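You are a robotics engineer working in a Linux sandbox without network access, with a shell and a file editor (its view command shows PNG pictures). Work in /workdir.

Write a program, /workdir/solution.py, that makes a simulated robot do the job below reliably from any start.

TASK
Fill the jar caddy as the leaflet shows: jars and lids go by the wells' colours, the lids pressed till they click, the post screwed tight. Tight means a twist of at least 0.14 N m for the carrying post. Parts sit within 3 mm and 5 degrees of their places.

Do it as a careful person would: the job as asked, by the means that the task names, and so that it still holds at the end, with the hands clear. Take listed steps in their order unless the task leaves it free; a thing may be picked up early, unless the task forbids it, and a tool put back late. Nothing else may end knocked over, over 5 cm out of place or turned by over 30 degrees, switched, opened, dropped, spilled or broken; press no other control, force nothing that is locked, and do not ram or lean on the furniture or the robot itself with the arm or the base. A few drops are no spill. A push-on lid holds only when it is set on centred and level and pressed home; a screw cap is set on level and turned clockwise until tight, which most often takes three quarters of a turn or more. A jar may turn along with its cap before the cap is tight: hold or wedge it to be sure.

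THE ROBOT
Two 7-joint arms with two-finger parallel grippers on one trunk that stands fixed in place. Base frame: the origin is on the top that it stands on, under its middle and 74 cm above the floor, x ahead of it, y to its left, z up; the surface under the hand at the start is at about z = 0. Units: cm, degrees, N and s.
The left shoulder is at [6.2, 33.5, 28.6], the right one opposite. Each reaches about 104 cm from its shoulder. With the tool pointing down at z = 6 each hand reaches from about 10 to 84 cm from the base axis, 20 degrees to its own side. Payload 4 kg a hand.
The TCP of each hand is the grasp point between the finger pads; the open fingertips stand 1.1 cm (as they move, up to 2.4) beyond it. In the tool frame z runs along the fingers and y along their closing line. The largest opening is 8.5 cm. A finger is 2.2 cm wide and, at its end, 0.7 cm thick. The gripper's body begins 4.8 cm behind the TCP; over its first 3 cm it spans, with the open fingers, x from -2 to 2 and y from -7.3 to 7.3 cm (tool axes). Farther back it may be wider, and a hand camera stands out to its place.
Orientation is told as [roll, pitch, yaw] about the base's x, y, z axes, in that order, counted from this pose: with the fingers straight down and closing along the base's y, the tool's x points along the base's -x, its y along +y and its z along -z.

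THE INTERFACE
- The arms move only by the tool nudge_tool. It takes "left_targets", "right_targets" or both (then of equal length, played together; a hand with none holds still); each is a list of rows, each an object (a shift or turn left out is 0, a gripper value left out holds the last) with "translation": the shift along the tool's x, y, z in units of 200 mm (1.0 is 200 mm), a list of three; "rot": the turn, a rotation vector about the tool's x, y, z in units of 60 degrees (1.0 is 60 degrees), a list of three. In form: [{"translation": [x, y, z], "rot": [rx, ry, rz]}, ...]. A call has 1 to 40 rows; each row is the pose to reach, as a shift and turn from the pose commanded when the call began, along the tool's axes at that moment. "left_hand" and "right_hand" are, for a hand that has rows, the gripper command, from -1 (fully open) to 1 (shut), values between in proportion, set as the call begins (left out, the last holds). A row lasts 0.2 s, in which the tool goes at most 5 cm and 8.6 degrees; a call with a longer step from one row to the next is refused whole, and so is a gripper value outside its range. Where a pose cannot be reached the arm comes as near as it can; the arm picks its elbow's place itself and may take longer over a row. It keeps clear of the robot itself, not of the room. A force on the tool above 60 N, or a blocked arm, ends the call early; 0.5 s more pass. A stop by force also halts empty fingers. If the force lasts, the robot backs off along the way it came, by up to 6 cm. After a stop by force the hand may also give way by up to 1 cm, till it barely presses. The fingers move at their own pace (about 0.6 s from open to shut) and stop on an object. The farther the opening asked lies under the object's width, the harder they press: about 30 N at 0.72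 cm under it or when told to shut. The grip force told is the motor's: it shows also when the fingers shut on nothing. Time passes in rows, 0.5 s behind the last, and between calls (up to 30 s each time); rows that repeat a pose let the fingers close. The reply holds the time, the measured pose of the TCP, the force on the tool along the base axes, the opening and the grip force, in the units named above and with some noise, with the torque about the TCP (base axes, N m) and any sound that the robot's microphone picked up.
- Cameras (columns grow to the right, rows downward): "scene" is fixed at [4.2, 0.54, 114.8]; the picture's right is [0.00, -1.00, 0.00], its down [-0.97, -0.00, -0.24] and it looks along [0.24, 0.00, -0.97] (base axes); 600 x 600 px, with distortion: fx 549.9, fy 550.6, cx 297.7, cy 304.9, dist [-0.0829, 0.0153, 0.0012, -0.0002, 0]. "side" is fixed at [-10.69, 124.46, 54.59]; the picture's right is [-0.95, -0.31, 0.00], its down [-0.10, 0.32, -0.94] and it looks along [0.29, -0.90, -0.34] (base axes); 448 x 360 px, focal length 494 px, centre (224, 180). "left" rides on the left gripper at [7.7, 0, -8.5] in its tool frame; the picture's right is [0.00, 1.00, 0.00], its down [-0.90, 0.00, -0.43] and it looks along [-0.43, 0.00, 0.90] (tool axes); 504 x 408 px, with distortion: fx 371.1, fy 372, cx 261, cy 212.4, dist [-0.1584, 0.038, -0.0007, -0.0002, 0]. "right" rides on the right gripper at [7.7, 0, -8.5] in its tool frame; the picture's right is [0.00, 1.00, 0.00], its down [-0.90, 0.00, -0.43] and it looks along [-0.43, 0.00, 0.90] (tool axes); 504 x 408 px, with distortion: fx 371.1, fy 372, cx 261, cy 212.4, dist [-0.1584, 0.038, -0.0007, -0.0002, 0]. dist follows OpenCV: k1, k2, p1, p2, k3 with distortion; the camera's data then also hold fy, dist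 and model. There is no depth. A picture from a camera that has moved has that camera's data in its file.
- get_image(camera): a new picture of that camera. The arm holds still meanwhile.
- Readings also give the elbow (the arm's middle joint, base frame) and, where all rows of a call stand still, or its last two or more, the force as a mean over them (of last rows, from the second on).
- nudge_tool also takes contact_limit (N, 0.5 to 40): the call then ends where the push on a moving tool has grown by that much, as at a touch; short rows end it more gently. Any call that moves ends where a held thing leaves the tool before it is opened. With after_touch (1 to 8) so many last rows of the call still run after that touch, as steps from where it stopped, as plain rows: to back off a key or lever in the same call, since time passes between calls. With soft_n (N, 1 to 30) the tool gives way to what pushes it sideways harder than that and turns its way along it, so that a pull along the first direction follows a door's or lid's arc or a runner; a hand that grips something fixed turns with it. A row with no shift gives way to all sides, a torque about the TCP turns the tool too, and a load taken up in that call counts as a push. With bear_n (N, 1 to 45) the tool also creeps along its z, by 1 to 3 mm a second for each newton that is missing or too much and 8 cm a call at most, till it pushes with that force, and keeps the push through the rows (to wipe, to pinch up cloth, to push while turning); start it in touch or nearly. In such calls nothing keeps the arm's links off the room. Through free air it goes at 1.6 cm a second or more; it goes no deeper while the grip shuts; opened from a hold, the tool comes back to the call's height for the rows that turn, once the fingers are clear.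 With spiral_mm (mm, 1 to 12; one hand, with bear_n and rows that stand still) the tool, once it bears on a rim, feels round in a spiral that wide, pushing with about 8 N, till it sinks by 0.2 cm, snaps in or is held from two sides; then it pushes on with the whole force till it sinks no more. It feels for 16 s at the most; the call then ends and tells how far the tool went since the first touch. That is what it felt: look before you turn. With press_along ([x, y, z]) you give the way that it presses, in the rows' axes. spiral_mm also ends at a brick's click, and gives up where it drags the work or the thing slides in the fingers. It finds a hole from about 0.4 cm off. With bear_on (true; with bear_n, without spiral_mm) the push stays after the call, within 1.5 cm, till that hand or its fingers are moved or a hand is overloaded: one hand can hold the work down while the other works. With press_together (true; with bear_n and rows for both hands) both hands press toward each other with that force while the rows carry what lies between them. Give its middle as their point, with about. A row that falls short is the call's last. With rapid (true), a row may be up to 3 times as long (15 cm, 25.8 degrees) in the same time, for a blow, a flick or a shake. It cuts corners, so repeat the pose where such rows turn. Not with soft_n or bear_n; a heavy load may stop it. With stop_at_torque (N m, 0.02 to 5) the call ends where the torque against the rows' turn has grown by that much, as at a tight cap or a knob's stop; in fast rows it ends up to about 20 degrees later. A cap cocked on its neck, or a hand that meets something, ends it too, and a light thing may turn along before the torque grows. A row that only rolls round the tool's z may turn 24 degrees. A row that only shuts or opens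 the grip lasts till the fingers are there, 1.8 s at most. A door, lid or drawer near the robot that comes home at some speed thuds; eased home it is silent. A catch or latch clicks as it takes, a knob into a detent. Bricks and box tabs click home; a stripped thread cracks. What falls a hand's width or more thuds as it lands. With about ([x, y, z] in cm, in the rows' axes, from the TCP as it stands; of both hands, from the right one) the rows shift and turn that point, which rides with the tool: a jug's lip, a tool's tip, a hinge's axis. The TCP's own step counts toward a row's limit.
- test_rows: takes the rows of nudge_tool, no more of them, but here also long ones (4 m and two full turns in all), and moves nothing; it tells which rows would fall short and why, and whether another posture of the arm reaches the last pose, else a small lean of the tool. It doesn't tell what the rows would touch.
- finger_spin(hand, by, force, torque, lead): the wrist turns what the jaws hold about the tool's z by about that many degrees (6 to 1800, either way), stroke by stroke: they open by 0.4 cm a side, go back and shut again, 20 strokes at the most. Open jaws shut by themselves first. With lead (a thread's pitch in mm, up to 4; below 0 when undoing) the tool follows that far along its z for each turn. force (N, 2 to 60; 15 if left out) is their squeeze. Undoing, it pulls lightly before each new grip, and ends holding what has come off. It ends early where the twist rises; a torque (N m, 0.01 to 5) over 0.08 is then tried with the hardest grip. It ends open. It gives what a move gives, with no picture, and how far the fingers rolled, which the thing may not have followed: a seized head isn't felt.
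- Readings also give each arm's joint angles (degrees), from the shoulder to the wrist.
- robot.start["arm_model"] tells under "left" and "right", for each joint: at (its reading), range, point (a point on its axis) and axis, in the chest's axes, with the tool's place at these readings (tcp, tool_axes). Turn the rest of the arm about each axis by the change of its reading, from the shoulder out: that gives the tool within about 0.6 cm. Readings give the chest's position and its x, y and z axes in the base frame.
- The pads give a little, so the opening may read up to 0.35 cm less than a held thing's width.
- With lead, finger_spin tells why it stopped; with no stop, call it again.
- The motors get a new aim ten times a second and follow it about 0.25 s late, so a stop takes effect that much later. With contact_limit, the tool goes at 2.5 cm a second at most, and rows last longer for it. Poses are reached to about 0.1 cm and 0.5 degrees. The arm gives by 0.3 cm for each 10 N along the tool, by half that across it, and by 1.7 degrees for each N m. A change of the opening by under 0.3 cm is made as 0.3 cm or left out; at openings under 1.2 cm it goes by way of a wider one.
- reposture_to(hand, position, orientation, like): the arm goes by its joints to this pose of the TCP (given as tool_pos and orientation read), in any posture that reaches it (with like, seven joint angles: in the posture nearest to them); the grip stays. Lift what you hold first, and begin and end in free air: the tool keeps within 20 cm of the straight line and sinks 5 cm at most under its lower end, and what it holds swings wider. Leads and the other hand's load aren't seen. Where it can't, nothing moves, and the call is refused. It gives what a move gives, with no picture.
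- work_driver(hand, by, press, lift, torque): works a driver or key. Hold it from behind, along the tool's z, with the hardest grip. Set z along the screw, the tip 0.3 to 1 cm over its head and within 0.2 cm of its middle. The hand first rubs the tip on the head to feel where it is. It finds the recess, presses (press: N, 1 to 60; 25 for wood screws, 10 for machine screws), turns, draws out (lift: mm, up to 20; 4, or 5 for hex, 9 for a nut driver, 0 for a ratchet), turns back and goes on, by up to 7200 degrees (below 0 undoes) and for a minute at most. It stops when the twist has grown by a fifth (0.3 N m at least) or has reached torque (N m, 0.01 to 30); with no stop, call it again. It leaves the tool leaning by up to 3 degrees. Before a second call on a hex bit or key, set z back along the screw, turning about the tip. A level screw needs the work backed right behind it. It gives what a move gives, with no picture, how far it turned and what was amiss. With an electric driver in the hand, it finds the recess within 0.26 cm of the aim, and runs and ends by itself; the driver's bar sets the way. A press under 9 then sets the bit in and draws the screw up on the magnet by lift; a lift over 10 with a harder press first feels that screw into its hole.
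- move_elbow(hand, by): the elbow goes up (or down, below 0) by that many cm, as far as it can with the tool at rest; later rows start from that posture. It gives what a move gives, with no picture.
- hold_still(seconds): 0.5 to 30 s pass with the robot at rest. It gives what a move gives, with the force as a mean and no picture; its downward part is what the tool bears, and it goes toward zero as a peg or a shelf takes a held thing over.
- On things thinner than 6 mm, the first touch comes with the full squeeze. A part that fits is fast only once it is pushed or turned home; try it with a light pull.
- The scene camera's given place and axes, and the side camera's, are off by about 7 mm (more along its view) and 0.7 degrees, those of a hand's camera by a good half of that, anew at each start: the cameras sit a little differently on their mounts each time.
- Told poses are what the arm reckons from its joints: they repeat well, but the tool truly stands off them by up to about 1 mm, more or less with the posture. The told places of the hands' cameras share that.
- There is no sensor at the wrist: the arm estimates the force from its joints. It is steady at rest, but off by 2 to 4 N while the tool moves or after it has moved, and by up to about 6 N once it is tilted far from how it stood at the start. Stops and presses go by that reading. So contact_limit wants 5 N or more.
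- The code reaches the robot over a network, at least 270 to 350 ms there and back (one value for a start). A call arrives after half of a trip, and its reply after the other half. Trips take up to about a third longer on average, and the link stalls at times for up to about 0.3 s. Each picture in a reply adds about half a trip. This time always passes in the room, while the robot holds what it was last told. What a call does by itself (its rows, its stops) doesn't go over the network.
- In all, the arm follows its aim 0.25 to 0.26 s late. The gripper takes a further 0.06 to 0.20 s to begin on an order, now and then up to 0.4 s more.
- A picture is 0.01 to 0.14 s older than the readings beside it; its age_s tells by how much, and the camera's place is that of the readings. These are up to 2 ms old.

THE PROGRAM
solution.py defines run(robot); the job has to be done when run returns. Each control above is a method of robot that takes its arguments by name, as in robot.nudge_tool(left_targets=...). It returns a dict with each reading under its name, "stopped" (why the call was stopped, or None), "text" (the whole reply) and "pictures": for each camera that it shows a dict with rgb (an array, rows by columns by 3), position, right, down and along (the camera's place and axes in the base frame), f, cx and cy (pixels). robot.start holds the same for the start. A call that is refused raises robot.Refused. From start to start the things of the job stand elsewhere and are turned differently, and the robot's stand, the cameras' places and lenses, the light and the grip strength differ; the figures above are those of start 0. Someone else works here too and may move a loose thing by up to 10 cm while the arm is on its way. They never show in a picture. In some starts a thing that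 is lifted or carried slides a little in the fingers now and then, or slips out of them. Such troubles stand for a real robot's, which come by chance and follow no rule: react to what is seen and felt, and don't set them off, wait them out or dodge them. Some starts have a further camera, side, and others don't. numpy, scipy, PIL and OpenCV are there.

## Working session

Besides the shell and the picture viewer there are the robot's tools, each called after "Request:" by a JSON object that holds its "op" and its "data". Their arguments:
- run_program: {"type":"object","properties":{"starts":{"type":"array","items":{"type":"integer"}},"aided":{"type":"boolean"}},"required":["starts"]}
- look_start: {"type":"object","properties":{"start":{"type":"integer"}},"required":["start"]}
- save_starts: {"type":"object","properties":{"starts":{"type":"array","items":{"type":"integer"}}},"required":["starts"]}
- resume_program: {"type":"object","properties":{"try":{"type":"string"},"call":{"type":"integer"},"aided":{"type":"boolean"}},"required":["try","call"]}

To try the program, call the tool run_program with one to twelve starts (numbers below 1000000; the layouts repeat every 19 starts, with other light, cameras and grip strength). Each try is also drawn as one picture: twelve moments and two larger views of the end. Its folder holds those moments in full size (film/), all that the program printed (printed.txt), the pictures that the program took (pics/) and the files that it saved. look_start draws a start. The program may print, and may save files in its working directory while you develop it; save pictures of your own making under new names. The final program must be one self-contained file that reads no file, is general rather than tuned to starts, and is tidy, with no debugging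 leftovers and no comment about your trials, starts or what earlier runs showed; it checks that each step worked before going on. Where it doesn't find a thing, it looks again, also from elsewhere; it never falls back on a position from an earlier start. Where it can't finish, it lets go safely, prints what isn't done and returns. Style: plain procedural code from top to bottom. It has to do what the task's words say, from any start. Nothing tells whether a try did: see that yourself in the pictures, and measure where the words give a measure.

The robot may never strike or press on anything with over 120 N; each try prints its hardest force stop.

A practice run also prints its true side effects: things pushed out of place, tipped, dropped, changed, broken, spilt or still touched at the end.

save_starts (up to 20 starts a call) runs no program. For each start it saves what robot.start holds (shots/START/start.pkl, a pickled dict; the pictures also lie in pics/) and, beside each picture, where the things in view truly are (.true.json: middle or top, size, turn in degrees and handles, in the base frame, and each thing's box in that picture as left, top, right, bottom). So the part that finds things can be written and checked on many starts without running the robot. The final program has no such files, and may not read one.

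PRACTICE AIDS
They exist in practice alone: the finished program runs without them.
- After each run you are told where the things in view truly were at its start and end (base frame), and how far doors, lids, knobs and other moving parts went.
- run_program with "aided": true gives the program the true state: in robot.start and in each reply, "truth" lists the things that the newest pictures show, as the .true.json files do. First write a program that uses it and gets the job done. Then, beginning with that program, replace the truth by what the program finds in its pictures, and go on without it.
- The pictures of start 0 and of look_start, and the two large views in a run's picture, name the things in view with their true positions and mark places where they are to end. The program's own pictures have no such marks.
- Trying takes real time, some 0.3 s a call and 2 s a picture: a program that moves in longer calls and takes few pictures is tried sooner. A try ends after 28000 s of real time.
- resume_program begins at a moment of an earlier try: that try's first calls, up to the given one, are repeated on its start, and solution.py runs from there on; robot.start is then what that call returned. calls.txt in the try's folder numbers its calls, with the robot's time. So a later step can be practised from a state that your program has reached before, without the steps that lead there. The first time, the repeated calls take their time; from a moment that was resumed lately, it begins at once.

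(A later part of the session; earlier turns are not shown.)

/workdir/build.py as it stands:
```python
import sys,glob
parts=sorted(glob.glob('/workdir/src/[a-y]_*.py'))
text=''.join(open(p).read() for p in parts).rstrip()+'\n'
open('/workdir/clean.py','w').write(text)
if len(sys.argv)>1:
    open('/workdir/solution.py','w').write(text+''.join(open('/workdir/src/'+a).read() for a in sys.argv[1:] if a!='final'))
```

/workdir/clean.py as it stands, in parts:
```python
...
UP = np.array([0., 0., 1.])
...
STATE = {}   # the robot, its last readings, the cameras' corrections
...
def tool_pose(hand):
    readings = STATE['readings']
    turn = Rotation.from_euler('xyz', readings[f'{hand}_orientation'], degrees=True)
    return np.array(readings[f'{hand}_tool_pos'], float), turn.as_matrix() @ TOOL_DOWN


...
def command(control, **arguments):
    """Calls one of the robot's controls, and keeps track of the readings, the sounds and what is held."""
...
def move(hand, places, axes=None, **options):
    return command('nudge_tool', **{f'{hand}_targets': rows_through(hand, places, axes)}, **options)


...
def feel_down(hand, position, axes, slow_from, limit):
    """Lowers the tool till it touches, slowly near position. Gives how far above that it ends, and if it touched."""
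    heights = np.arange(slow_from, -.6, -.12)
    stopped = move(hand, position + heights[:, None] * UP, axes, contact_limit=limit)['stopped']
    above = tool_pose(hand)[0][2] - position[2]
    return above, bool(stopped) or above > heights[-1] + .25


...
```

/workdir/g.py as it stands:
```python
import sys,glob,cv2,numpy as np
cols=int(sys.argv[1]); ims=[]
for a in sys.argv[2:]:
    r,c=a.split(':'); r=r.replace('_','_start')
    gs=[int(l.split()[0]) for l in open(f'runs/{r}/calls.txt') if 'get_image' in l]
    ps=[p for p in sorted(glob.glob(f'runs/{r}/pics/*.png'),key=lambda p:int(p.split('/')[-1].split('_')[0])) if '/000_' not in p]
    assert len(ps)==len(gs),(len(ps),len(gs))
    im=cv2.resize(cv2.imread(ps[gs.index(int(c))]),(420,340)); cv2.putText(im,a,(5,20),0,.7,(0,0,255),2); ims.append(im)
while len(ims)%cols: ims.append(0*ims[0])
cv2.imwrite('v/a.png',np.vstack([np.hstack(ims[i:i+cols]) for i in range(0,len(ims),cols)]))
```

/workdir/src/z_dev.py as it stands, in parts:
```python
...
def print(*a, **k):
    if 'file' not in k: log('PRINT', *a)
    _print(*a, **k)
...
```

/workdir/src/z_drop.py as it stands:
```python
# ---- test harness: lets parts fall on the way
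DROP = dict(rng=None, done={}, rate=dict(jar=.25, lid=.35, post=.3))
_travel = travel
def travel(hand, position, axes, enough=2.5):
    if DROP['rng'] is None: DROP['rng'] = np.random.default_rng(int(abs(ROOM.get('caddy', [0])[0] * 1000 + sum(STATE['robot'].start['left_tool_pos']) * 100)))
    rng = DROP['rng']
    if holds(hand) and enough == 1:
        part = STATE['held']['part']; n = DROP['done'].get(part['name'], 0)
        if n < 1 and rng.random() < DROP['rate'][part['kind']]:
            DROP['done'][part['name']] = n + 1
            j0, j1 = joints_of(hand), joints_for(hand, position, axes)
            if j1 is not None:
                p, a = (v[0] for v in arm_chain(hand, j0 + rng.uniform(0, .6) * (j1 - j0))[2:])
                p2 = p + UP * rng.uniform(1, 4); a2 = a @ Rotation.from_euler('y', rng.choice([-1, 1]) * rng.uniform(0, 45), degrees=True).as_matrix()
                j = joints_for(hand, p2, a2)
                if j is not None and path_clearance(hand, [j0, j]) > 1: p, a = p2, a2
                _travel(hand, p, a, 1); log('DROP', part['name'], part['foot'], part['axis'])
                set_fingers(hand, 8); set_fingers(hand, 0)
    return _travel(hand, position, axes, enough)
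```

```bash
cd /workdir && cat > solution.py <<'E'
def run(robot):
    s = robot.start
    print(s.get('time_s'), s.get('stopped'), s.get('heard'), s.get('left_contact_force'), s.get('right_contact_force'))
E
```

```text
(no output)
```

Request:
{"op": "resume_program", "data": {"try": "033_start69", "call": 207}}

```text
start 69: the program ran to its end; ended at 553 s after 0 calls; force stops 0; side effects: none; picture: runs/035_start69/film.png
truly, at the start (base frame, cm): jar caddy middle [32.2, 9.0, 2.3], turned -9.0 degrees; caper jar middle [29.0, 51.2, 3.8], turned 10.0 degrees; pistachio jar middle [40.7, 41.3, 3.8], turned -2.0 degrees; lemon zest jar middle [8.3, 43.4, 3.0], turned 69.0 degrees; chilli jar middle [32.0, 33.7, 3.8], turned -90.0 degrees; garlic jar middle [23.0, 42.2, 3.8], turned -90.0 degrees; pepper jar middle [42.7, 23.2, 2.1], turned -174.0 degrees; salt jar middle [29.3, 42.8, 3.8], turned -89.0 degrees; cumin jar middle [20.3, 32.8, 3.8], turned 131.0 degrees; teal lid middle [32.2, -26.1, 1.6], turned 92.0 degrees; green lid middle [16.9, -28.6, 1.3], turned 12.0 degrees; yellow lid middle [40.9, -17.3, 1.6], turned 92.0 degrees; red lid middle [21.2, -5.4, 1.6], turned 172.0 degrees; purple lid middle [43.2, -9.4, 1.6], turned 23.0 degrees; black lid middle [31.6, -9.1, 1.6], turned 92.0 degrees; blue lid middle [22.9, -17.9, 1.6], turned 92.0 degrees
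truly, at the end (base frame, cm): jar caddy middle [32.2, 9.0, 2.3], turned -9.0 degrees; caper jar middle [23.3, 14.7, 4.3], turned -95.0 degrees; pistachio jar middle [29.7, 13.7, 4.3], turned -47.0 degrees; lemon zest jar middle [36.0, 12.7, 4.3], turned -21.0 degrees; chilli jar middle [42.3, 11.6, 4.3], turned 179.0 degrees; garlic jar middle [22.0, 6.6, 4.3], turned -135.0 degrees; pepper jar middle [28.3, 5.5, 4.3], turned -99.0 degrees; salt jar middle [34.7, 4.5, 4.3], turned -120.0 degrees; cumin jar middle [41.0, 3.4, 4.3], turned 160.0 degrees; teal lid middle [32.2, -26.1, 1.6], turned 92.0 degrees; green lid middle [16.9, -28.6, 1.3], turned 12.0 degrees; yellow lid middle [40.9, -17.3, 1.6], turned 92.0 degrees; red lid middle [21.2, -5.4, 1.6], turned 172.0 degrees; purple lid middle [43.2, -9.4, 1.6], turned 23.0 degrees; black lid middle [31.6, -9.1, 1.6], turned 92.0 degrees; blue lid middle [22.9, -17.9, 1.6], turned 92.0 degrees
552.5 None None [-0.3, -0.1, 0.3] [0.5, 0.0, -2.4]
```

```bash
cd /workdir && cat solution.py | head -5
```

```text
def run(robot):
    s = robot.start
    print(s.get('time_s'), s.get('stopped'), s.get('heard'), s.get('left_contact_force'), s.get('right_contact_force'))
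```

Request:
{"op": "resume_program", "data": {"try": "033_start69", "call": 389}}

```text
start 69: the program ran to its end; ended at 938 s after 0 calls; force stops 0; side effects: none; picture: runs/036_start69/film.png
truly, at the start (base frame, cm): jar caddy middle [32.2, 9.0, 2.3], turned -9.0 degrees; caper jar middle [29.0, 51.2, 3.8], turned 10.0 degrees; pistachio jar middle [40.7, 41.3, 3.8], turned -2.0 degrees; lemon zest jar middle [8.3, 43.4, 3.0], turned 69.0 degrees; chilli jar middle [32.0, 33.7, 3.8], turned -90.0 degrees; garlic jar middle [23.0, 42.2, 3.8], turned -90.0 degrees; pepper jar middle [42.7, 23.2, 2.1], turned -174.0 degrees; salt jar middle [29.3, 42.8, 3.8], turned -89.0 degrees; cumin jar middle [20.3, 32.8, 3.8], turned 131.0 degrees; teal lid middle [32.2, -26.1, 1.6], turned 92.0 degrees; green lid middle [16.9, -28.6, 1.3], turned 12.0 degrees; yellow lid middle [40.9, -17.3, 1.6], turned 92.0 degrees; red lid middle [21.2, -5.4, 1.6], turned 172.0 degrees; purple lid middle [43.2, -9.4, 1.6], turned 23.0 degrees; black lid middle [31.6, -9.1, 1.6], turned 92.0 degrees; blue lid middle [22.9, -17.9, 1.6], turned 92.0 degrees
truly, at the end (base frame, cm): jar caddy middle [32.2, 9.0, 2.3], turned -9.0 degrees; caper jar middle [23.4, 14.7, 4.3], turned -95.0 degrees; pistachio jar middle [29.8, 13.6, 4.3], turned -47.0 degrees; lemon zest jar middle [36.1, 12.5, 4.3], turned -21.0 degrees; chilli jar middle [42.4, 11.5, 4.3], turned -179.0 degrees; garlic jar middle [22.1, 6.6, 4.3], turned -134.0 degrees; pepper jar middle [28.4, 5.6, 4.3], turned -99.0 degrees; salt jar middle [34.7, 4.5, 4.3], turned -119.0 degrees; cumin jar middle [41.1, 3.4, 4.3], turned 160.0 degrees; teal lid middle [23.4, 14.7, 7.1], turned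 -103.0 degrees; green lid middle [29.8, 13.6, 7.1], turned -63.0 degrees; yellow lid middle [36.1, 12.5, 7.1], turned 54.0 degrees; red lid middle [42.4, 11.5, 7.1], turned -142.0 degrees; purple lid middle [22.1, 6.6, 7.1], turned 69.0 degrees; black lid middle [28.4, 5.6, 7.1], turned 109.0 degrees; blue lid middle [34.7, 4.5, 7.1], turned -175.0 degrees
937.6 None None [-1.0, -0.2, -2.4] [-0.4, 0.1, -0.4]
```

```bash
cd /workdir && sed -n 60,90p runs/033_start69/calls.txt | tr '\n' ';'; echo; sed -n '/PLAN yellow jar/,/PLAN green jar/p' runs/034_start69/log.txt | cut -c1-220; awk '{d=$2-p; p=$2; k=substr($4,1,3); if(k=="get") printf "\n%s get: ", $1; else printf "%s%.1f ", (k=="nud"?"":k), d} END{print ""}' runs/033_start69/calls.txt | head -24 | tr '\n' ' '; python g.py 3 033_69:69 033_69:81 033_69:88
```

```text
60 188.3 s nudge_tool;61 191.9 s reposture_to;62 192.3 s get_image;63 194.7 s nudge_tool;64 200.5 s nudge_tool;65 202.5 s nudge_tool;66 204.3 s nudge_tool;67 206.7 s nudge_tool;68 213.1 s reposture_to;69 213.5 s get_image;70 214.1 s test_rows;71 215.8 s nudge_tool;72 219.2 s nudge_tool;73 221.2 s nudge_tool;74 222.9 s nudge_tool;75 223.7 s test_rows;76 225.5 s nudge_tool;77 225.8 s test_rows;78 228.7 s nudge_tool;79 229.0 s test_rows;80 231.4 s nudge_tool;81 231.8 s get_image;82 234.9 s nudge_tool;83 240.8 s nudge_tool;84 242.6 s nudge_tool;85 244.6 s nudge_tool;86 246.7 s nudge_tool;87 250.3 s reposture_to;88 250.7 s get_image;89 251.3 s test_rows;90 252.7 s nudge_tool;
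66 207.9 PLAN yellow jar left -35 final from [ 8.5  43.61  0.  ] [0. 0. 1.] room 3.9/6.4 1.0
69 216.7   track yellow jar 0.91 [-0.12  0.02  0.  ] err [0.08 0.23 0.  ] tilt 0/0
73 224.9   carry from [ 8.45 44.18  4.7 ]
76 234.0   held z 14.5 [-0.13  0.    0.02] 0.8 w 4.12 err [-0.07 -0.15  0.1 ] tilt 1/0
76 234.0   caddy 0.87 [ 0.1  -0.02  0.16]
78 240.2   feel 1.69 True [-1.9, -0.3, -0.1]
79 244.3    nudge_tool {'bear_n': 10, 'spiral_mm': 4} None stopped in row 3 (left hand): it sank and bears again, or is held from two sides; the commanded pose is now the measured one [35.74, 12.16, 6.18] [-1.3, 0.1, 1.4
81 248.0 PLAN green jar left 0 final from [40.79 41.3   0.8 ] [0. 0. 1.] room 5.2/6.4 1.2
rep8.2 rep5.2 rep2.5  4 get: rep6.7  6 get: rep4.1  8 get: rep3.0  10 get: rep3.4  12 get: rep6.6  14 get: rep4.7  16 get: rep3.1  18 get: rep5.5 rep2.4  21 get: rep6.6  23 get: rep4.1  25 get: rep3.1  27 get: rep3.4  29 get: rep6.6  31 get: rep4.7  33 get: rep3.1  35 get: rep5.5  37 get: rep6.2  39 get: rep4.5  41 get: rep4.6  43 get: rep9.3 rep5.3  46 get: rep6.6  48 get: rep5.9  50 get: rep3.4  
```

View /workdir/v/a.png

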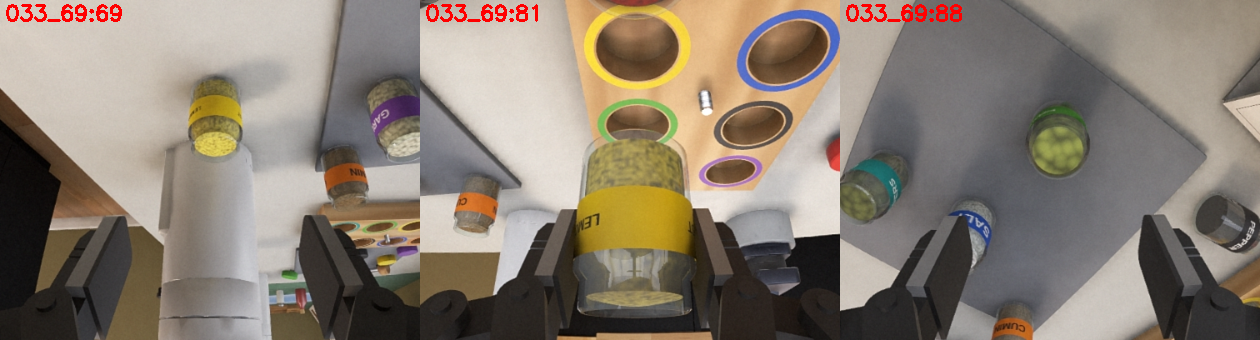

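Request:
{"op": "resume_program", "data": {"try": "033_start69", "call": 80}}

```text
start 69: the program ran to its end; ended at 232 s after 0 calls; force stops 0; side effects: pc lemon zest is still touched; picture: runs/037_start69/film.png
truly, at the start (base frame, cm): jar caddy middle [32.2, 9.0, 2.3], turned -9.0 degrees; caper jar middle [29.0, 51.2, 3.8], turned 10.0 degrees; pistachio jar middle [40.7, 41.3, 3.8], turned -2.0 degrees; lemon zest jar middle [8.3, 43.4, 3.0], turned 69.0 degrees; chilli jar middle [32.0, 33.7, 3.8], turned -90.0 degrees; garlic jar middle [23.0, 42.2, 3.8], turned -90.0 degrees; pepper jar middle [42.7, 23.2, 2.1], turned -174.0 degrees; salt jar middle [29.3, 42.8, 3.8], turned -89.0 degrees; cumin jar middle [20.3, 32.8, 3.8], turned 131.0 degrees; teal lid middle [32.2, -26.1, 1.6], turned 92.0 degrees; green lid middle [16.9, -28.6, 1.3], turned 12.0 degrees; yellow lid middle [40.9, -17.3, 1.6], turned 92.0 degrees; red lid middle [21.2, -5.4, 1.6], turned 172.0 degrees; purple lid middle [43.2, -9.4, 1.6], turned 23.0 degrees; black lid middle [31.6, -9.1, 1.6], turned 92.0 degrees; blue lid middle [22.9, -17.9, 1.6], turned 92.0 degrees
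truly, at the end (base frame, cm): jar caddy middle [32.2, 9.0, 2.3], turned -9.0 degrees; caper jar middle [29.0, 51.2, 3.8], turned 10.0 degrees; pistachio jar middle [40.7, 41.3, 3.8], turned -2.0 degrees; lemon zest jar middle [36.0, 12.6, 12.7], turned -21.0 degrees; chilli jar middle [42.3, 11.6, 4.3], turned 179.0 degrees; garlic jar middle [23.0, 42.2, 3.8], turned -90.0 degrees; pepper jar middle [42.7, 23.2, 2.1], turned -174.0 degrees; salt jar middle [29.3, 42.8, 3.8], turned -89.0 degrees; cumin jar middle [20.3, 32.8, 3.8], turned 131.0 degrees; teal lid middle [32.2, -26.1, 1.6], turned 92.0 degrees; green lid middle [16.9, -28.6, 1.3], turned 12.0 degrees; yellow lid middle [40.9, -17.3, 1.6], turned 92.0 degrees; red lid middle [21.2, -5.4, 1.6], turned 172.0 degrees; purple lid middle [43.2, -9.4, 1.6], turned 23.0 degrees; black lid middle [31.6, -9.1, 1.6], turned 92.0 degrees; blue lid middle [22.9, -17.9, 1.6], turned 92.0 degrees
231.7 None None [-1.0, -0.5, 0.1] [0.7, 0.6, -2.3]
```

Request:
{"op": "resume_program", "data": {"try": "033_start69", "call": 470}}

```text
start 69: the program ran to its end; ended at 1254 s after 0 calls; force stops 0; side effects: none; picture: runs/038_start69/film.png
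truly, at the start (base frame, cm): jar caddy middle [32.2, 9.0, 2.3], turned -9.0 degrees; caper jar middle [29.0, 51.2, 3.8], turned 10.0 degrees; pistachio jar middle [40.7, 41.3, 3.8], turned -2.0 degrees; lemon zest jar middle [8.3, 43.4, 3.0], turned 69.0 degrees; chilli jar middle [32.0, 33.7, 3.8], turned -90.0 degrees; garlic jar middle [23.0, 42.2, 3.8], turned -90.0 degrees; pepper jar middle [42.7, 23.2, 2.1], turned -174.0 degrees; salt jar middle [29.3, 42.8, 3.8], turned -89.0 degrees; cumin jar middle [20.3, 32.8, 3.8], turned 131.0 degrees; teal lid middle [32.2, -26.1, 1.6], turned 92.0 degrees; green lid middle [16.9, -28.6, 1.3], turned 12.0 degrees; yellow lid middle [40.9, -17.3, 1.6], turned 92.0 degrees; red lid middle [21.2, -5.4, 1.6], turned 172.0 degrees; purple lid middle [43.2, -9.4, 1.6], turned 23.0 degrees; black lid middle [31.6, -9.1, 1.6], turned 92.0 degrees; blue lid middle [22.9, -17.9, 1.6], turned 92.0 degrees
truly, at the end (base frame, cm): jar caddy middle [32.2, 9.0, 2.3], turned -9.0 degrees; caper jar middle [23.4, 14.7, 4.3], turned -95.0 degrees; pistachio jar middle [29.8, 13.6, 4.3], turned -47.0 degrees; lemon zest jar middle [36.0, 12.5, 4.3], turned -21.0 degrees; chilli jar middle [42.4, 11.5, 4.3], turned -179.0 degrees; garlic jar middle [22.1, 6.6, 4.3], turned -134.0 degrees; pepper jar middle [28.4, 5.6, 4.3], turned -99.0 degrees; salt jar middle [34.7, 4.5, 4.3], turned -119.0 degrees; cumin jar middle [41.1, 3.4, 4.3], turned 160.0 degrees; teal lid middle [23.4, 14.7, 7.1], turned -103.0 degrees; green lid middle [29.8, 13.6, 7.1], turned -63.0 degrees; yellow lid middle [36.0, 12.5, 7.1], turned 54.0 degrees; red lid middle [42.4, 11.5, 7.1], turned -141.0 degrees; purple lid middle [22.1, 6.6, 7.1], turned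 69.0 degrees; black lid middle [28.4, 5.6, 7.1], turned 109.0 degrees; blue lid middle [34.7, 4.5, 7.1], turned -175.0 degrees
1253.8 None None [-1.6, 0.9, -0.4] [0.5, 0.4, -1.1]
```

```bash
cd /workdir && cat runs/*/log.txt | grep -o "stopped in[^[]*" | sed -E 's/[0-9.]+/N/g' | sort | uniq -c | sort -rn | cut -c1-250; grep -rhi "force" runs/*/printed.txt | grep -i "stop" | cut -c1-300 | sort | uniq -c | sort -rn | head
```

```text
      7 stopped in row N (left hand): it sank and bears again, or is held from two sides; the commanded pose is now the measured one 
      4 stopped in row N (right hand): it sank and bears again, or is held from two sides; the commanded pose is now the measured one 
      2 stopped in row N (right hand): the held thing left the tool; the commanded pose is now the measured one
      2 stopped in row N (left hand): the held thing left the tool; the commanded pose is now the measured one 
      2 stopped in row N (left hand): the held thing left the tool; the commanded pose is now the measured one
      1 stopped in row N (right hand): the force on the tool changed by as much as was asked; the commanded pose now lies on the row's line, as far along as the tool got 
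      2 dict_keys(['stopped', 'text', 'time_s', 'left_tool_pos', 'left_orientation', 'left_contact_force', 'left_ft_torque', 'left_grip_width', 'left_finger_force', 'left_joint angles', 'left_elbow', 'right_tool_pos', 'right_orientation', 'right_contact_force', 'right_ft_torque', 'right_grip_width', 'right_
      1 {'stopped': None, 'time_s': 1034.3, 'right_tool_pos': [38.92, 7.64, 14.13], 'right_orientation': [0.2, -0.5, 28.7], 'right_contact_force': [-0.1, 0.9, 1.2], 'right_mean force': [-0.1, 1.02, 1.35], 'right_ft_torque': [0.04, -0.08, 0.09], 'right_grip_width': 5.12, 'right_finger_force': 0.0, 'right_elb
      1 {'stopped': 'the twist at the wrist rose to the torque asked for', 'time_s': 1099.3, 'right_tool_pos': [38.82, 7.64, 14.04], 'right_orientation': [-0.6, 0.5, 150.2], 'right_contact_force': [1.5, 1.1, 2.7], 'right_mean force': [1.35, 1.06, 2.71], 'right_ft_torque': [-0.09, 0.1, 0.0], 'right_grip_widt
      1 {'stopped': 'the twist at the wrist rose to the torque asked for', 'time_s': 1087.2, 'right_tool_pos': [38.84, 7.62, 14.03], 'right_orientation': [-1.0, 0.4, 156.7], 'right_contact_force': [1.8, 0.3, 0.8], 'right_mean force': [1.65, 0.29, 0.64], 'right_ft_torque': [0.08, 0.17, 0.04], 'right_grip_wid
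      1 stopped in row 15 (right hand): the force on the tool changed by as much as was asked; the commanded pose now lies on the row's line, as far 
      1 dict_keys(['stopped', 'text', 'time_s', 'left_tool_pos', 'left_orientation', 'left_contact_force', 'left_mean force', 'left_ft_torque', 'left_grip_width', 'left_finger_force', 'left_joint angles', 'left_elbow', 'right_tool_pos', 'right_orientation', 'right_contact_force', 'right_mean force', 'right_
      1 85.0 right [35.93, -2.95, 9.78] [0.2, -44.9, 149.9] F [-0.8, -0.3, 3.3] T [0.07, -0.46, -0.06] w 1.21 29.9 J [20.7, 49.9, -0.9, 89.9, -34.1, 74.9, -32.0] stop stopped in row 14 (right hand): the force on the tool changed by as much as was asked; the commanded pose now lies on the row's line, as far 
      1 68.6 right [45.14, -0.52, 8.8] [-0.1, 0.0, -13.2] F [0.6, 0.1, 2.3] T [0.08, 0.15, 0.06] w 4.48 30.0 J [11.8, 51.7, -50.2, 89.7, 44.1, 60.2, 92.5] stop stopped in row 1 (right hand): the force on the tool changed by as much as was asked; the commanded pose now lies on the row's line, as far along as
      1 25.0 right [18.03, -9.99, 3.24] [0.0, -0.6, -29.9] F [-0.3, -0.1, -0.5] T [0.1, 0.05, -0.1] w 1.15 29.4 J [63.0, 29.5, 0.2, 140.9, 2.8, 9.6, 84.5] stop stopped in row 1 (right hand): the force on the tool changed by as much as was asked; the commanded pose now lies on the row's line, as far along as
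      1 22.8 left [45.16, -0.57, 6.09] [0.1, -0.2, -13.4] F [0.5, 1.9, 0.4] T [-0.05, -0.08, 0.24] w 4.19 29.8 J [32.7, 44.7, -13.0, 90.3, 12.8, 46.4, 142.5] stop stopped in row 1 (left hand): the force on the tool changed by as much as was asked; the commanded pose now lies on the row's line, as far along 
```

```bash
cd /workdir && python build.py && cat clean.py > solution.py && cat >> solution.py <<'E'


def run(robot):
    STATE.update(robot=robot, readings=dict(robot.start), heard='', held=None)
    hand = 'right'
    p, axes = tool_pose(hand)
    print(p, robot.start['stopped'])
    top = p.copy()
    for k in range(25):
        if k: feel_down(hand, top, axes, .5, 8)
        f0 = STATE['readings'][hand + '_contact_force']
        r = command('nudge_tool', **{f'{hand}_targets': [{}] * 8}, bear_n=45)
        if k == 0: print(r['text'][:900])
        r2 = move(hand, [top + 1.2 * UP])
        print(k, f0, r['stopped'], r.get('heard'), r[hand + '_contact_force'], r[hand + '_tool_pos'][2], r2['stopped'], r2[hand + '_contact_force'], r2[hand + '_tool_pos'][2])
E
```

```text
(no output)
```

Request:
{"op": "resume_program", "data": {"try": "033_start69", "call": 317}}

```text
start 69: the program ran to its end; ended at 937 s after 74 calls; force stops 0; side effects: pc lid cumin is still touched; picture: runs/039_start69/film.png
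truly, at the start (base frame, cm): jar caddy middle [32.2, 9.0, 2.3], turned -9.0 degrees; caper jar middle [29.0, 51.2, 3.8], turned 10.0 degrees; pistachio jar middle [40.7, 41.3, 3.8], turned -2.0 degrees; lemon zest jar middle [8.3, 43.4, 3.0], turned 69.0 degrees; chilli jar middle [32.0, 33.7, 3.8], turned -90.0 degrees; garlic jar middle [23.0, 42.2, 3.8], turned -90.0 degrees; pepper jar middle [42.7, 23.2, 2.1], turned -174.0 degrees; salt jar middle [29.3, 42.8, 3.8], turned -89.0 degrees; cumin jar middle [20.3, 32.8, 3.8], turned 131.0 degrees; teal lid middle [32.2, -26.1, 1.6], turned 92.0 degrees; green lid middle [16.9, -28.6, 1.3], turned 12.0 degrees; yellow lid middle [40.9, -17.3, 1.6], turned 92.0 degrees; red lid middle [21.2, -5.4, 1.6], turned 172.0 degrees; purple lid middle [43.2, -9.4, 1.6], turned 23.0 degrees; black lid middle [31.6, -9.1, 1.6], turned 92.0 degrees; blue lid middle [22.9, -17.9, 1.6], turned 92.0 degrees
truly, at the end (base frame, cm): jar caddy middle [32.2, 9.1, 2.3], turned -9.0 degrees; caper jar middle [23.4, 14.7, 4.3], turned -95.0 degrees; pistachio jar middle [29.8, 13.7, 4.3], turned -46.0 degrees; lemon zest jar middle [36.1, 12.6, 4.3], turned -21.0 degrees; chilli jar middle [42.5, 11.5, 4.3], turned -179.0 degrees; garlic jar middle [22.1, 6.6, 4.3], turned -135.0 degrees; pepper jar middle [28.4, 5.5, 4.3], turned -98.0 degrees; salt jar middle [34.7, 4.6, 4.3], turned -120.0 degrees; cumin jar middle [41.1, 3.6, 4.3], turned 160.0 degrees; teal lid middle [23.4, 14.7, 7.1], turned -102.0 degrees; green lid middle [29.8, 13.7, 7.1], turned -62.0 degrees; yellow lid middle [36.1, 12.6, 7.1], turned 54.0 degrees; red lid middle [42.5, 11.5, 7.1], turned -141.0 degrees; purple lid middle [43.2, -9.4, 1.6],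 turned 23.0 degrees; black lid middle [31.6, -9.1, 1.6], turned 92.0 degrees; blue lid middle [22.9, -17.9, 1.6], turned 92.0 degrees
ight_finger_force: 29.1
right_joint angles: [43.9, 39.2, -3.6, 90.7, 3.2, 50.0, 76.6]
right_elbow: [25.49, -14.99, 61.21]
right joints allow a turn about the tool's z of: [300.0, -140.0]
chest position: [-0.01, -0.01, 28.57]
chest axes: [[1.0, 0.0, 0.0006], [0.0, 1.0, 0.0001], [-0.0006, -0.0001, 1.0]]
head pan, tilt: [13.7, 64.1]
heard: snap
0 [0.0, -0.9, -0.1] None snap [-8.5, -9.0, 44.8] 10.2 None [-2.0, -2.0, 24.2] 10.17
1 [-0.4, 0.0, 0.8] None None [-9.3, -9.4, 44.9] 10.19 None [-3.0, -3.3, 20.0] 10.19
2 [-1.2, 0.4, 0.5] None None [-8.0, -7.0, 43.6] 10.16 None [-1.8, -1.5, 20.3] 10.17
3 [-1.4, -0.1, 0.4] None None [-11.1, -11.8, 46.8] 10.18 None [-5.0, -3.9, 21.1] 10.2
4 [-1.0, -0.6, 0.3] None None [-8.9, -10.1, 44.4] 10.17 None [-1.7, -4.3, 18.7] 10.18
5 [-0.7, -0.4, 0.5] None None [-7.0, -9.9, 45.5] 10.18 None [-4.4, -3.6, 20.5] 10.2
6 [-1.0, -0.7, 0.9] None None [-10.5, -10.8, 45.3] 10.16 None [-6.5, -4.2, 21.6] 10.18
7 [-1.5, -0.3, -0.2] None None [-10.6, -10.7, 44.9] 10.16 None [-6.1, -5.2, 21.9] 10.18
8 [-1.5, -1.3, 1.0] None None [-10.8, -12.4, 47.5] 10.16 None [-4.4, -6.8, 24.0] 10.18
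9 [-0.6, -1.0, 0.8] None None [-7.3, -9.0, 44.7] 10.17 None [-2.8, -2.2, 22.1] 10.18
10 [-0.3, -0.5, 1.0] None None [-8.8, -7.6, 44.1] 10.16 None [-3.9, -2.6, 21.0] 10.17
11 [-0.5, 0.1, -0.1] None None [-10.9, -11.2, 45.5] 10.17 None [-7.2, -6.4, 22.3] 10.19
12 [-1.8, -0.1, -0.4] None None [-10.7, -12.0, 45.6] 10.18 None [-4.9, -5.6, 20.5] 10.2
13 [-1.4, -0.4, -0.7] None None [-8.4, -11.6, 40.8] 10.17 None [-4.4, -2.7, 19.2] 10.18
14 [-2.2, -0.1, -0.7] None None [-10.2, -8.5, 46.4] 10.16 None [-5.3, -2.5, 23.4] 10.17
15 [0.7, 0.0, 1.2] None None [-8.2, -9.1, 46.6] 10.19 None [-4.3, -5.5, 23.7] 10.22
16 [-1.8, -1.1, 2.1] None None [-11.4, -11.3, 44.6] 10.2 None [-8.1, -6.0, 21.1] 10.23
17 [-0.9, -0.5, -0.4] None None [-10.1, -12.4, 46.6] 10.19 None [-5.6, -5.3, 22.9] 10.2
18 [-1.6, 0.3, -0.4] None None [-10.3, -9.1, 44.7] 10.15 None [-3.2, -2.6, 20.0] 10.17
19 [-0.3, -0.4, 0.1] None None [-9.9, -10.7, 45.6] 10.18 None [-2.8, -3.2, 20.1] 10.2
20 [-1.4, 0.4, -0.1] None None [-9.6, -10.2, 46.2] 10.17 None [-5.6, -2.9, 20.4] 10.19
21 [-1.5, 0.8, 0.5] None None [-8.6, -8.6, 42.9] 10.15 None [-3.9, -2.0, 21.0] 10.17
22 [-0.3, 0.2, 0.1] None None [-9.0, -9.7, 45.7] 10.16 None [-4.3, -5.0, 21.3] 10.21
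23 [-0.3, -0.6, 0.3] None None [-11.1, -10.7, 44.5] 10.18 None [-5.7, -5.3, 22.0] 10.2
24 [-1.9, 0.2, -0.2] None None [-9.4, -11.7, 44.7] 10.16 None [-6.0, -4.5, 21.9] 10.18
```

```bash
cd /workdir && export OMP_NUM_THREADS=1 OPENBLAS_NUM_THREADS=1 && python late.py 025_start20417 "lose(PARTS['post'])" "
_feel = feel_down
FAKE = [1]
def feel_down(hand, position, axes, slow_from, limit):
    a, t = _feel(hand, position, axes, slow_from, limit)
    if slow_from == .9 and limit == 6 and FAKE:
        FAKE.pop(); return .5, t
    return a, t
" && tail -9 solution.py | cut -c1-150
```

```text
_feel = feel_down
FAKE = [1]
def feel_down(hand, position, axes, slow_from, limit):
    a, t = _feel(hand, position, axes, slow_from, limit)
    if slow_from == .9 and limit == 6 and FAKE:
        FAKE.pop(); return .5, t
    return a, t
```

Request:
{"op": "resume_program", "data": {"try": "025_start20417", "call": 396}}

```text
start 20417: the program ran to its end; ended at 1583 s after 134 calls; force stops 0; side effects: none; picture: runs/040_start20417/film.png
truly, at the start (base frame, cm): jar caddy middle [38.9, 7.6, 2.3], turned 69.0 degrees; caper jar middle [34.5, 49.4, 3.8], turned 42.0 degrees; pistachio jar middle [48.9, 39.6, 3.8], turned -171.0 degrees; lemon zest jar middle [23.7, 49.8, 3.8], turned -2.0 degrees; chilli jar middle [39.6, 29.4, 3.8], turned -168.0 degrees; garlic jar middle [23.9, 41.4, 3.8], turned -71.0 degrees; pepper jar middle [46.8, 31.0, 3.8], turned 7.0 degrees; salt jar middle [42.4, 39.7, 3.8], turned -150.0 degrees; cumin jar middle [19.1, 29.3, 3.0], turned -162.0 degrees; teal lid middle [39.1, -34.5, 1.6], turned -119.0 degrees; green lid middle [24.8, -35.1, 1.5], turned 135.0 degrees; yellow lid middle [49.4, -24.0, 1.6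], turned 20.0 degrees; red lid middle [21.9, -9.2, 1.2], turned -106.0 degrees; purple lid middle [46.4, -16.5, 1.6], turned 75.0 degrees; black lid middle [32.1, -13.0, 1.6], turned -40.0 degrees; blue lid middle [11.8, -21.4, 0.8], turned -69.0 degrees
truly, at the end (base frame, cm): jar caddy middle [38.9, 7.6, 2.3], turned 69.0 degrees; caper jar middle [31.7, 0.0, 4.3], turned -48.0 degrees; pistachio jar middle [34.0, 6.0, 4.3], turned 113.0 degrees; lemon zest jar middle [36.3, 12.0, 4.3], turned -138.0 degrees; chilli jar middle [38.5, 18.0, 4.3], turned 133.0 degrees; garlic jar middle [39.3, -2.8, 4.3], turned -41.0 degrees; pepper jar middle [41.7, 3.2, 4.3], turned -9.0 degrees; salt jar middle [43.9, 9.2, 4.3], turned -174.0 degrees; cumin jar middle [46.2, 15.2, 4.3], turned -72.0 degrees; teal lid middle [31.7, 0.0, 7.1], turned -43.0 degrees; green lid middle [34.0, 6.0, 7.1], turned 140.0 degrees; yellow lid middle [36.3, 12.0, 7.1], turned 20.0 degrees; red lid middle [38.5, 18.0, 7.1], turned -140.0 degrees; purple lid middle [39.3, -2.8, 7.1], turned 86.0 degrees; black lid middle [41.7, 3.2, 7.1], turned -40.0 degrees; blue lid middle [43.9, 9.2, 7.1], turned 95.0 degrees
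the post didn't screw down
The caddy is filled.
```

```bash
cd /workdir; cat runs/040_start20417/log.txt | sed -E "s/'hand': 'right', //; s/'force': 20, //" | cut -c1-200 | awk '!/finger_spin/ || !/None None/ || /-120/' | tail -45
```

```text
0 951.2   LOST post [ 45.97 -30.69  10.8 ]
8 975.6   caddy 0.29 [0.01 0.01 0.  ]
8 975.6   find [('post', array([ 43.14, -18.11,   0.8 ]))]
8 975.6 PLAN post right 0 final from [ 43.14 -18.11   0.8 ] [0. 0. 1.] room 9.6/5.6 4.1
11 980.6   track post 1.23 [-0.   -0.02  0.  ] 
15 988.0   carry from [ 43.14 -18.13  11.46]
18 992.1   held z 21.0 [0.05 0.   0.09] 0.2 w 3.4 
18 992.1   caddy 0.88 [0.02 0.04 0.03]
20 999.5   feel 0.08 True [-0.1, 1.1, 1.8]
43 1142.8    finger_spin {'by': 120, 'torque': 0.25, 'lead': 1.25} None the twist at the wrist rose to the torque asked for [38.88, 7.64, 14.03] [0.3, 2.3, 2.1] [-0.32, 0.05, 0.12] 88.0 [25.41, -15.0,
47 1151.2   feel 0.07 True [1.4, 0.5, 2.9]
51 1168.1    finger_spin {'by': -120, 'torque': 0.5, 'lead': -1.25} None None [38.9, 7.62, 14.46] [-0.2, 1.3, 1.6] [-0.14, -0.09, -0.02] -120.0 [32.2, -19.98, 58.79] -92.6 5.16
53 1182.2    finger_spin {'by': -120, 'torque': 0.5, 'lead': -1.25} None None [38.84, 7.64, 14.52] [1.5, 1.2, 0.7] [-0.14, 0.12, 0.04] -120.0 [30.11, -18.89, 60.12] -64.7 5.12
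55 1196.3    finger_spin {'by': -120, 'torque': 0.5, 'lead': -1.25} None None [38.89, 7.62, 14.58] [-1.1, 3.0, 0.2] [-0.51, -0.29, 0.04] -120.0 [29.81, -18.7, 60.21] -60.8 5.16
57 1210.4    finger_spin {'by': -120, 'torque': 0.5, 'lead': -1.25} None None [38.88, 7.62, 14.63] [1.4, 2.9, -0.1] [-0.45, 0.26, 0.0] -120.0 [29.7, -18.7, 60.21] -60.1 5.12
59 1224.5    finger_spin {'by': -120, 'torque': 0.5, 'lead': -1.25} None None [38.85, 7.64, 14.68] [0.7, 0.3, 2.7] [0.05, 0.02, -0.02] -120.0 [29.71, -18.61, 60.3] -59.9 5.16
61 1238.6    finger_spin {'by': -120, 'torque': 0.5, 'lead': -1.25} None None [38.88, 7.61, 14.72] [-0.9, 1.1, 1.4] [-0.23, -0.11, 0.1] -120.0 [29.71, -18.71, 60.31] -60.0 5.12
63 1252.7    finger_spin {'by': -120, 'torque': 0.5, 'lead': -1.25} None None [38.87, 7.63, 14.76] [0.5, 1.8, 0.8] [-0.35, 0.1, 0.12] -120.0 [29.7, -18.69, 60.3] -60.2 5.12
65 1266.8    finger_spin {'by': -120, 'torque': 0.5, 'lead': -1.25} None None [38.92, 7.61, 14.78] [0.5, 1.3, 2.8] [-0.04, 0.04, -0.04] -120.0 [29.7, -18.7, 60.21] -59.9 5.16
67 1280.9    finger_spin {'by': -120, 'torque': 0.5, 'lead': -1.25} None None [38.88, 7.65, 14.85] [1.2, 1.4, 1.1] [-0.19, 0.1, -0.01] -120.0 [29.61, -18.6, 60.31] -59.7 5.12
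69 1295.0    finger_spin {'by': -120, 'torque': 0.5, 'lead': -1.25} None None [38.87, 7.62, 14.97] [0.4, 2.3, 1.8] [-0.33, 0.04, 0.14] -120.0 [29.61, -18.79, 60.4] -60.1 5.12
71 1309.1    finger_spin {'by': -120, 'torque': 0.5, 'lead': -1.25} None None [38.84, 7.62, 14.99] [1.7, 1.9, 1.0] [-0.16, 0.07, 0.09] -120.0 [29.6, -18.79, 60.4] -60.0 5.16
73 1323.8    finger_spin {'by': -120, 'torque': 0.5, 'lead': -1.25} None None [38.91, 7.61, 15.09] [-0.1, 2.6, 2.2] [-0.3, -0.04, 0.07] -120.0 [29.71, -18.91, 60.39] -60.2 5.16
75 1338.5    finger_spin {'by': -120, 'torque': 0.5, 'lead': -1.25} None None [38.86, 7.53, 15.09] [2.1, 2.9, 2.7] [-0.34, 0.34, 0.03] -120.0 [29.6, -18.9, 60.49] -59.7 5.12
77 1350.5    finger_spin {'by': -120, 'torque': 0.5, 'lead': -1.25} None it has come off its thread and is still held [38.92, 7.51, 15.58] [-0.4, 1.3, -0.6] [-0.11, -0.09, 0.05] -120.0 [29.51, -19.1, 
77 1350.5 PRINT the post didn't screw down
77 1350.5   carry from [38.92  7.51 15.58]
80 1354.4   held z 21.1 [0.01 0.   0.6 ] 0.0 w 3.48 
82 1361.4   feel 0.08 True [-0.5, 1.3, 3.1]
84 1365.0 PLAN post right 0 final from [20.56  7.39  0.  ] [0. 0. 1.] room 5.9/5.6 4.1
87 1367.9   track post 1.08 [-0.01 -0.02  0.  ] 
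91 1375.3   carry from [20.54  7.36 10.7 ]
94 1379.2   held z 21.0 [ 0.02  0.   -0.08] 0.1 w 3.44 
94 1379.2   caddy 0.88 [ 0.01 -0.01 -0.  ]
96 1386.4   feel 0.11 True [-0.9, 3.7, 1.6]
119 1530.1    finger_spin {'by': 120, 'torque': 0.25, 'lead': 1.25} None the twist at the wrist rose to the torque asked for [38.85, 7.56, 13.91] [0.7, -0.8, 1.0] [0.12, -0.02, -0.01] 88.0 [25.19, -15
123 1538.5   feel 0.04 True [1.2, 0.8, 1.5]
132 1568.9   caddy 0.94 [-0.02 -0.06 -0.03]
132 1568.9   inspected
133 1582.5 PRINT The caddy is filled.
133 1582.5 END cpu 15
```

```bash
cd /workdir && sed -i 's/rng.uniform(0, .6) \* (j1 - j0)/rng.uniform(0, 1) * (j1 - j0)/; s/rate=dict(jar=.25, lid=.35, post=.3)/rate=dict(jar=.15, lid=.2, post=.4)/' src/z_drop.py && grep -n "uniform(0, 1)\|rate=" src/z_drop.py | cut -c1-150 && python build.py z_dev.py z_drop.py
```

```text
4:DROP = dict(rng=None, done={}, rate=dict(jar=.15, lid=.2, post=.4))
15:                p, a = (v[0] for v in arm_chain(hand, j0 + rng.uniform(0, 1) * (j1 - j0))[2:])
```

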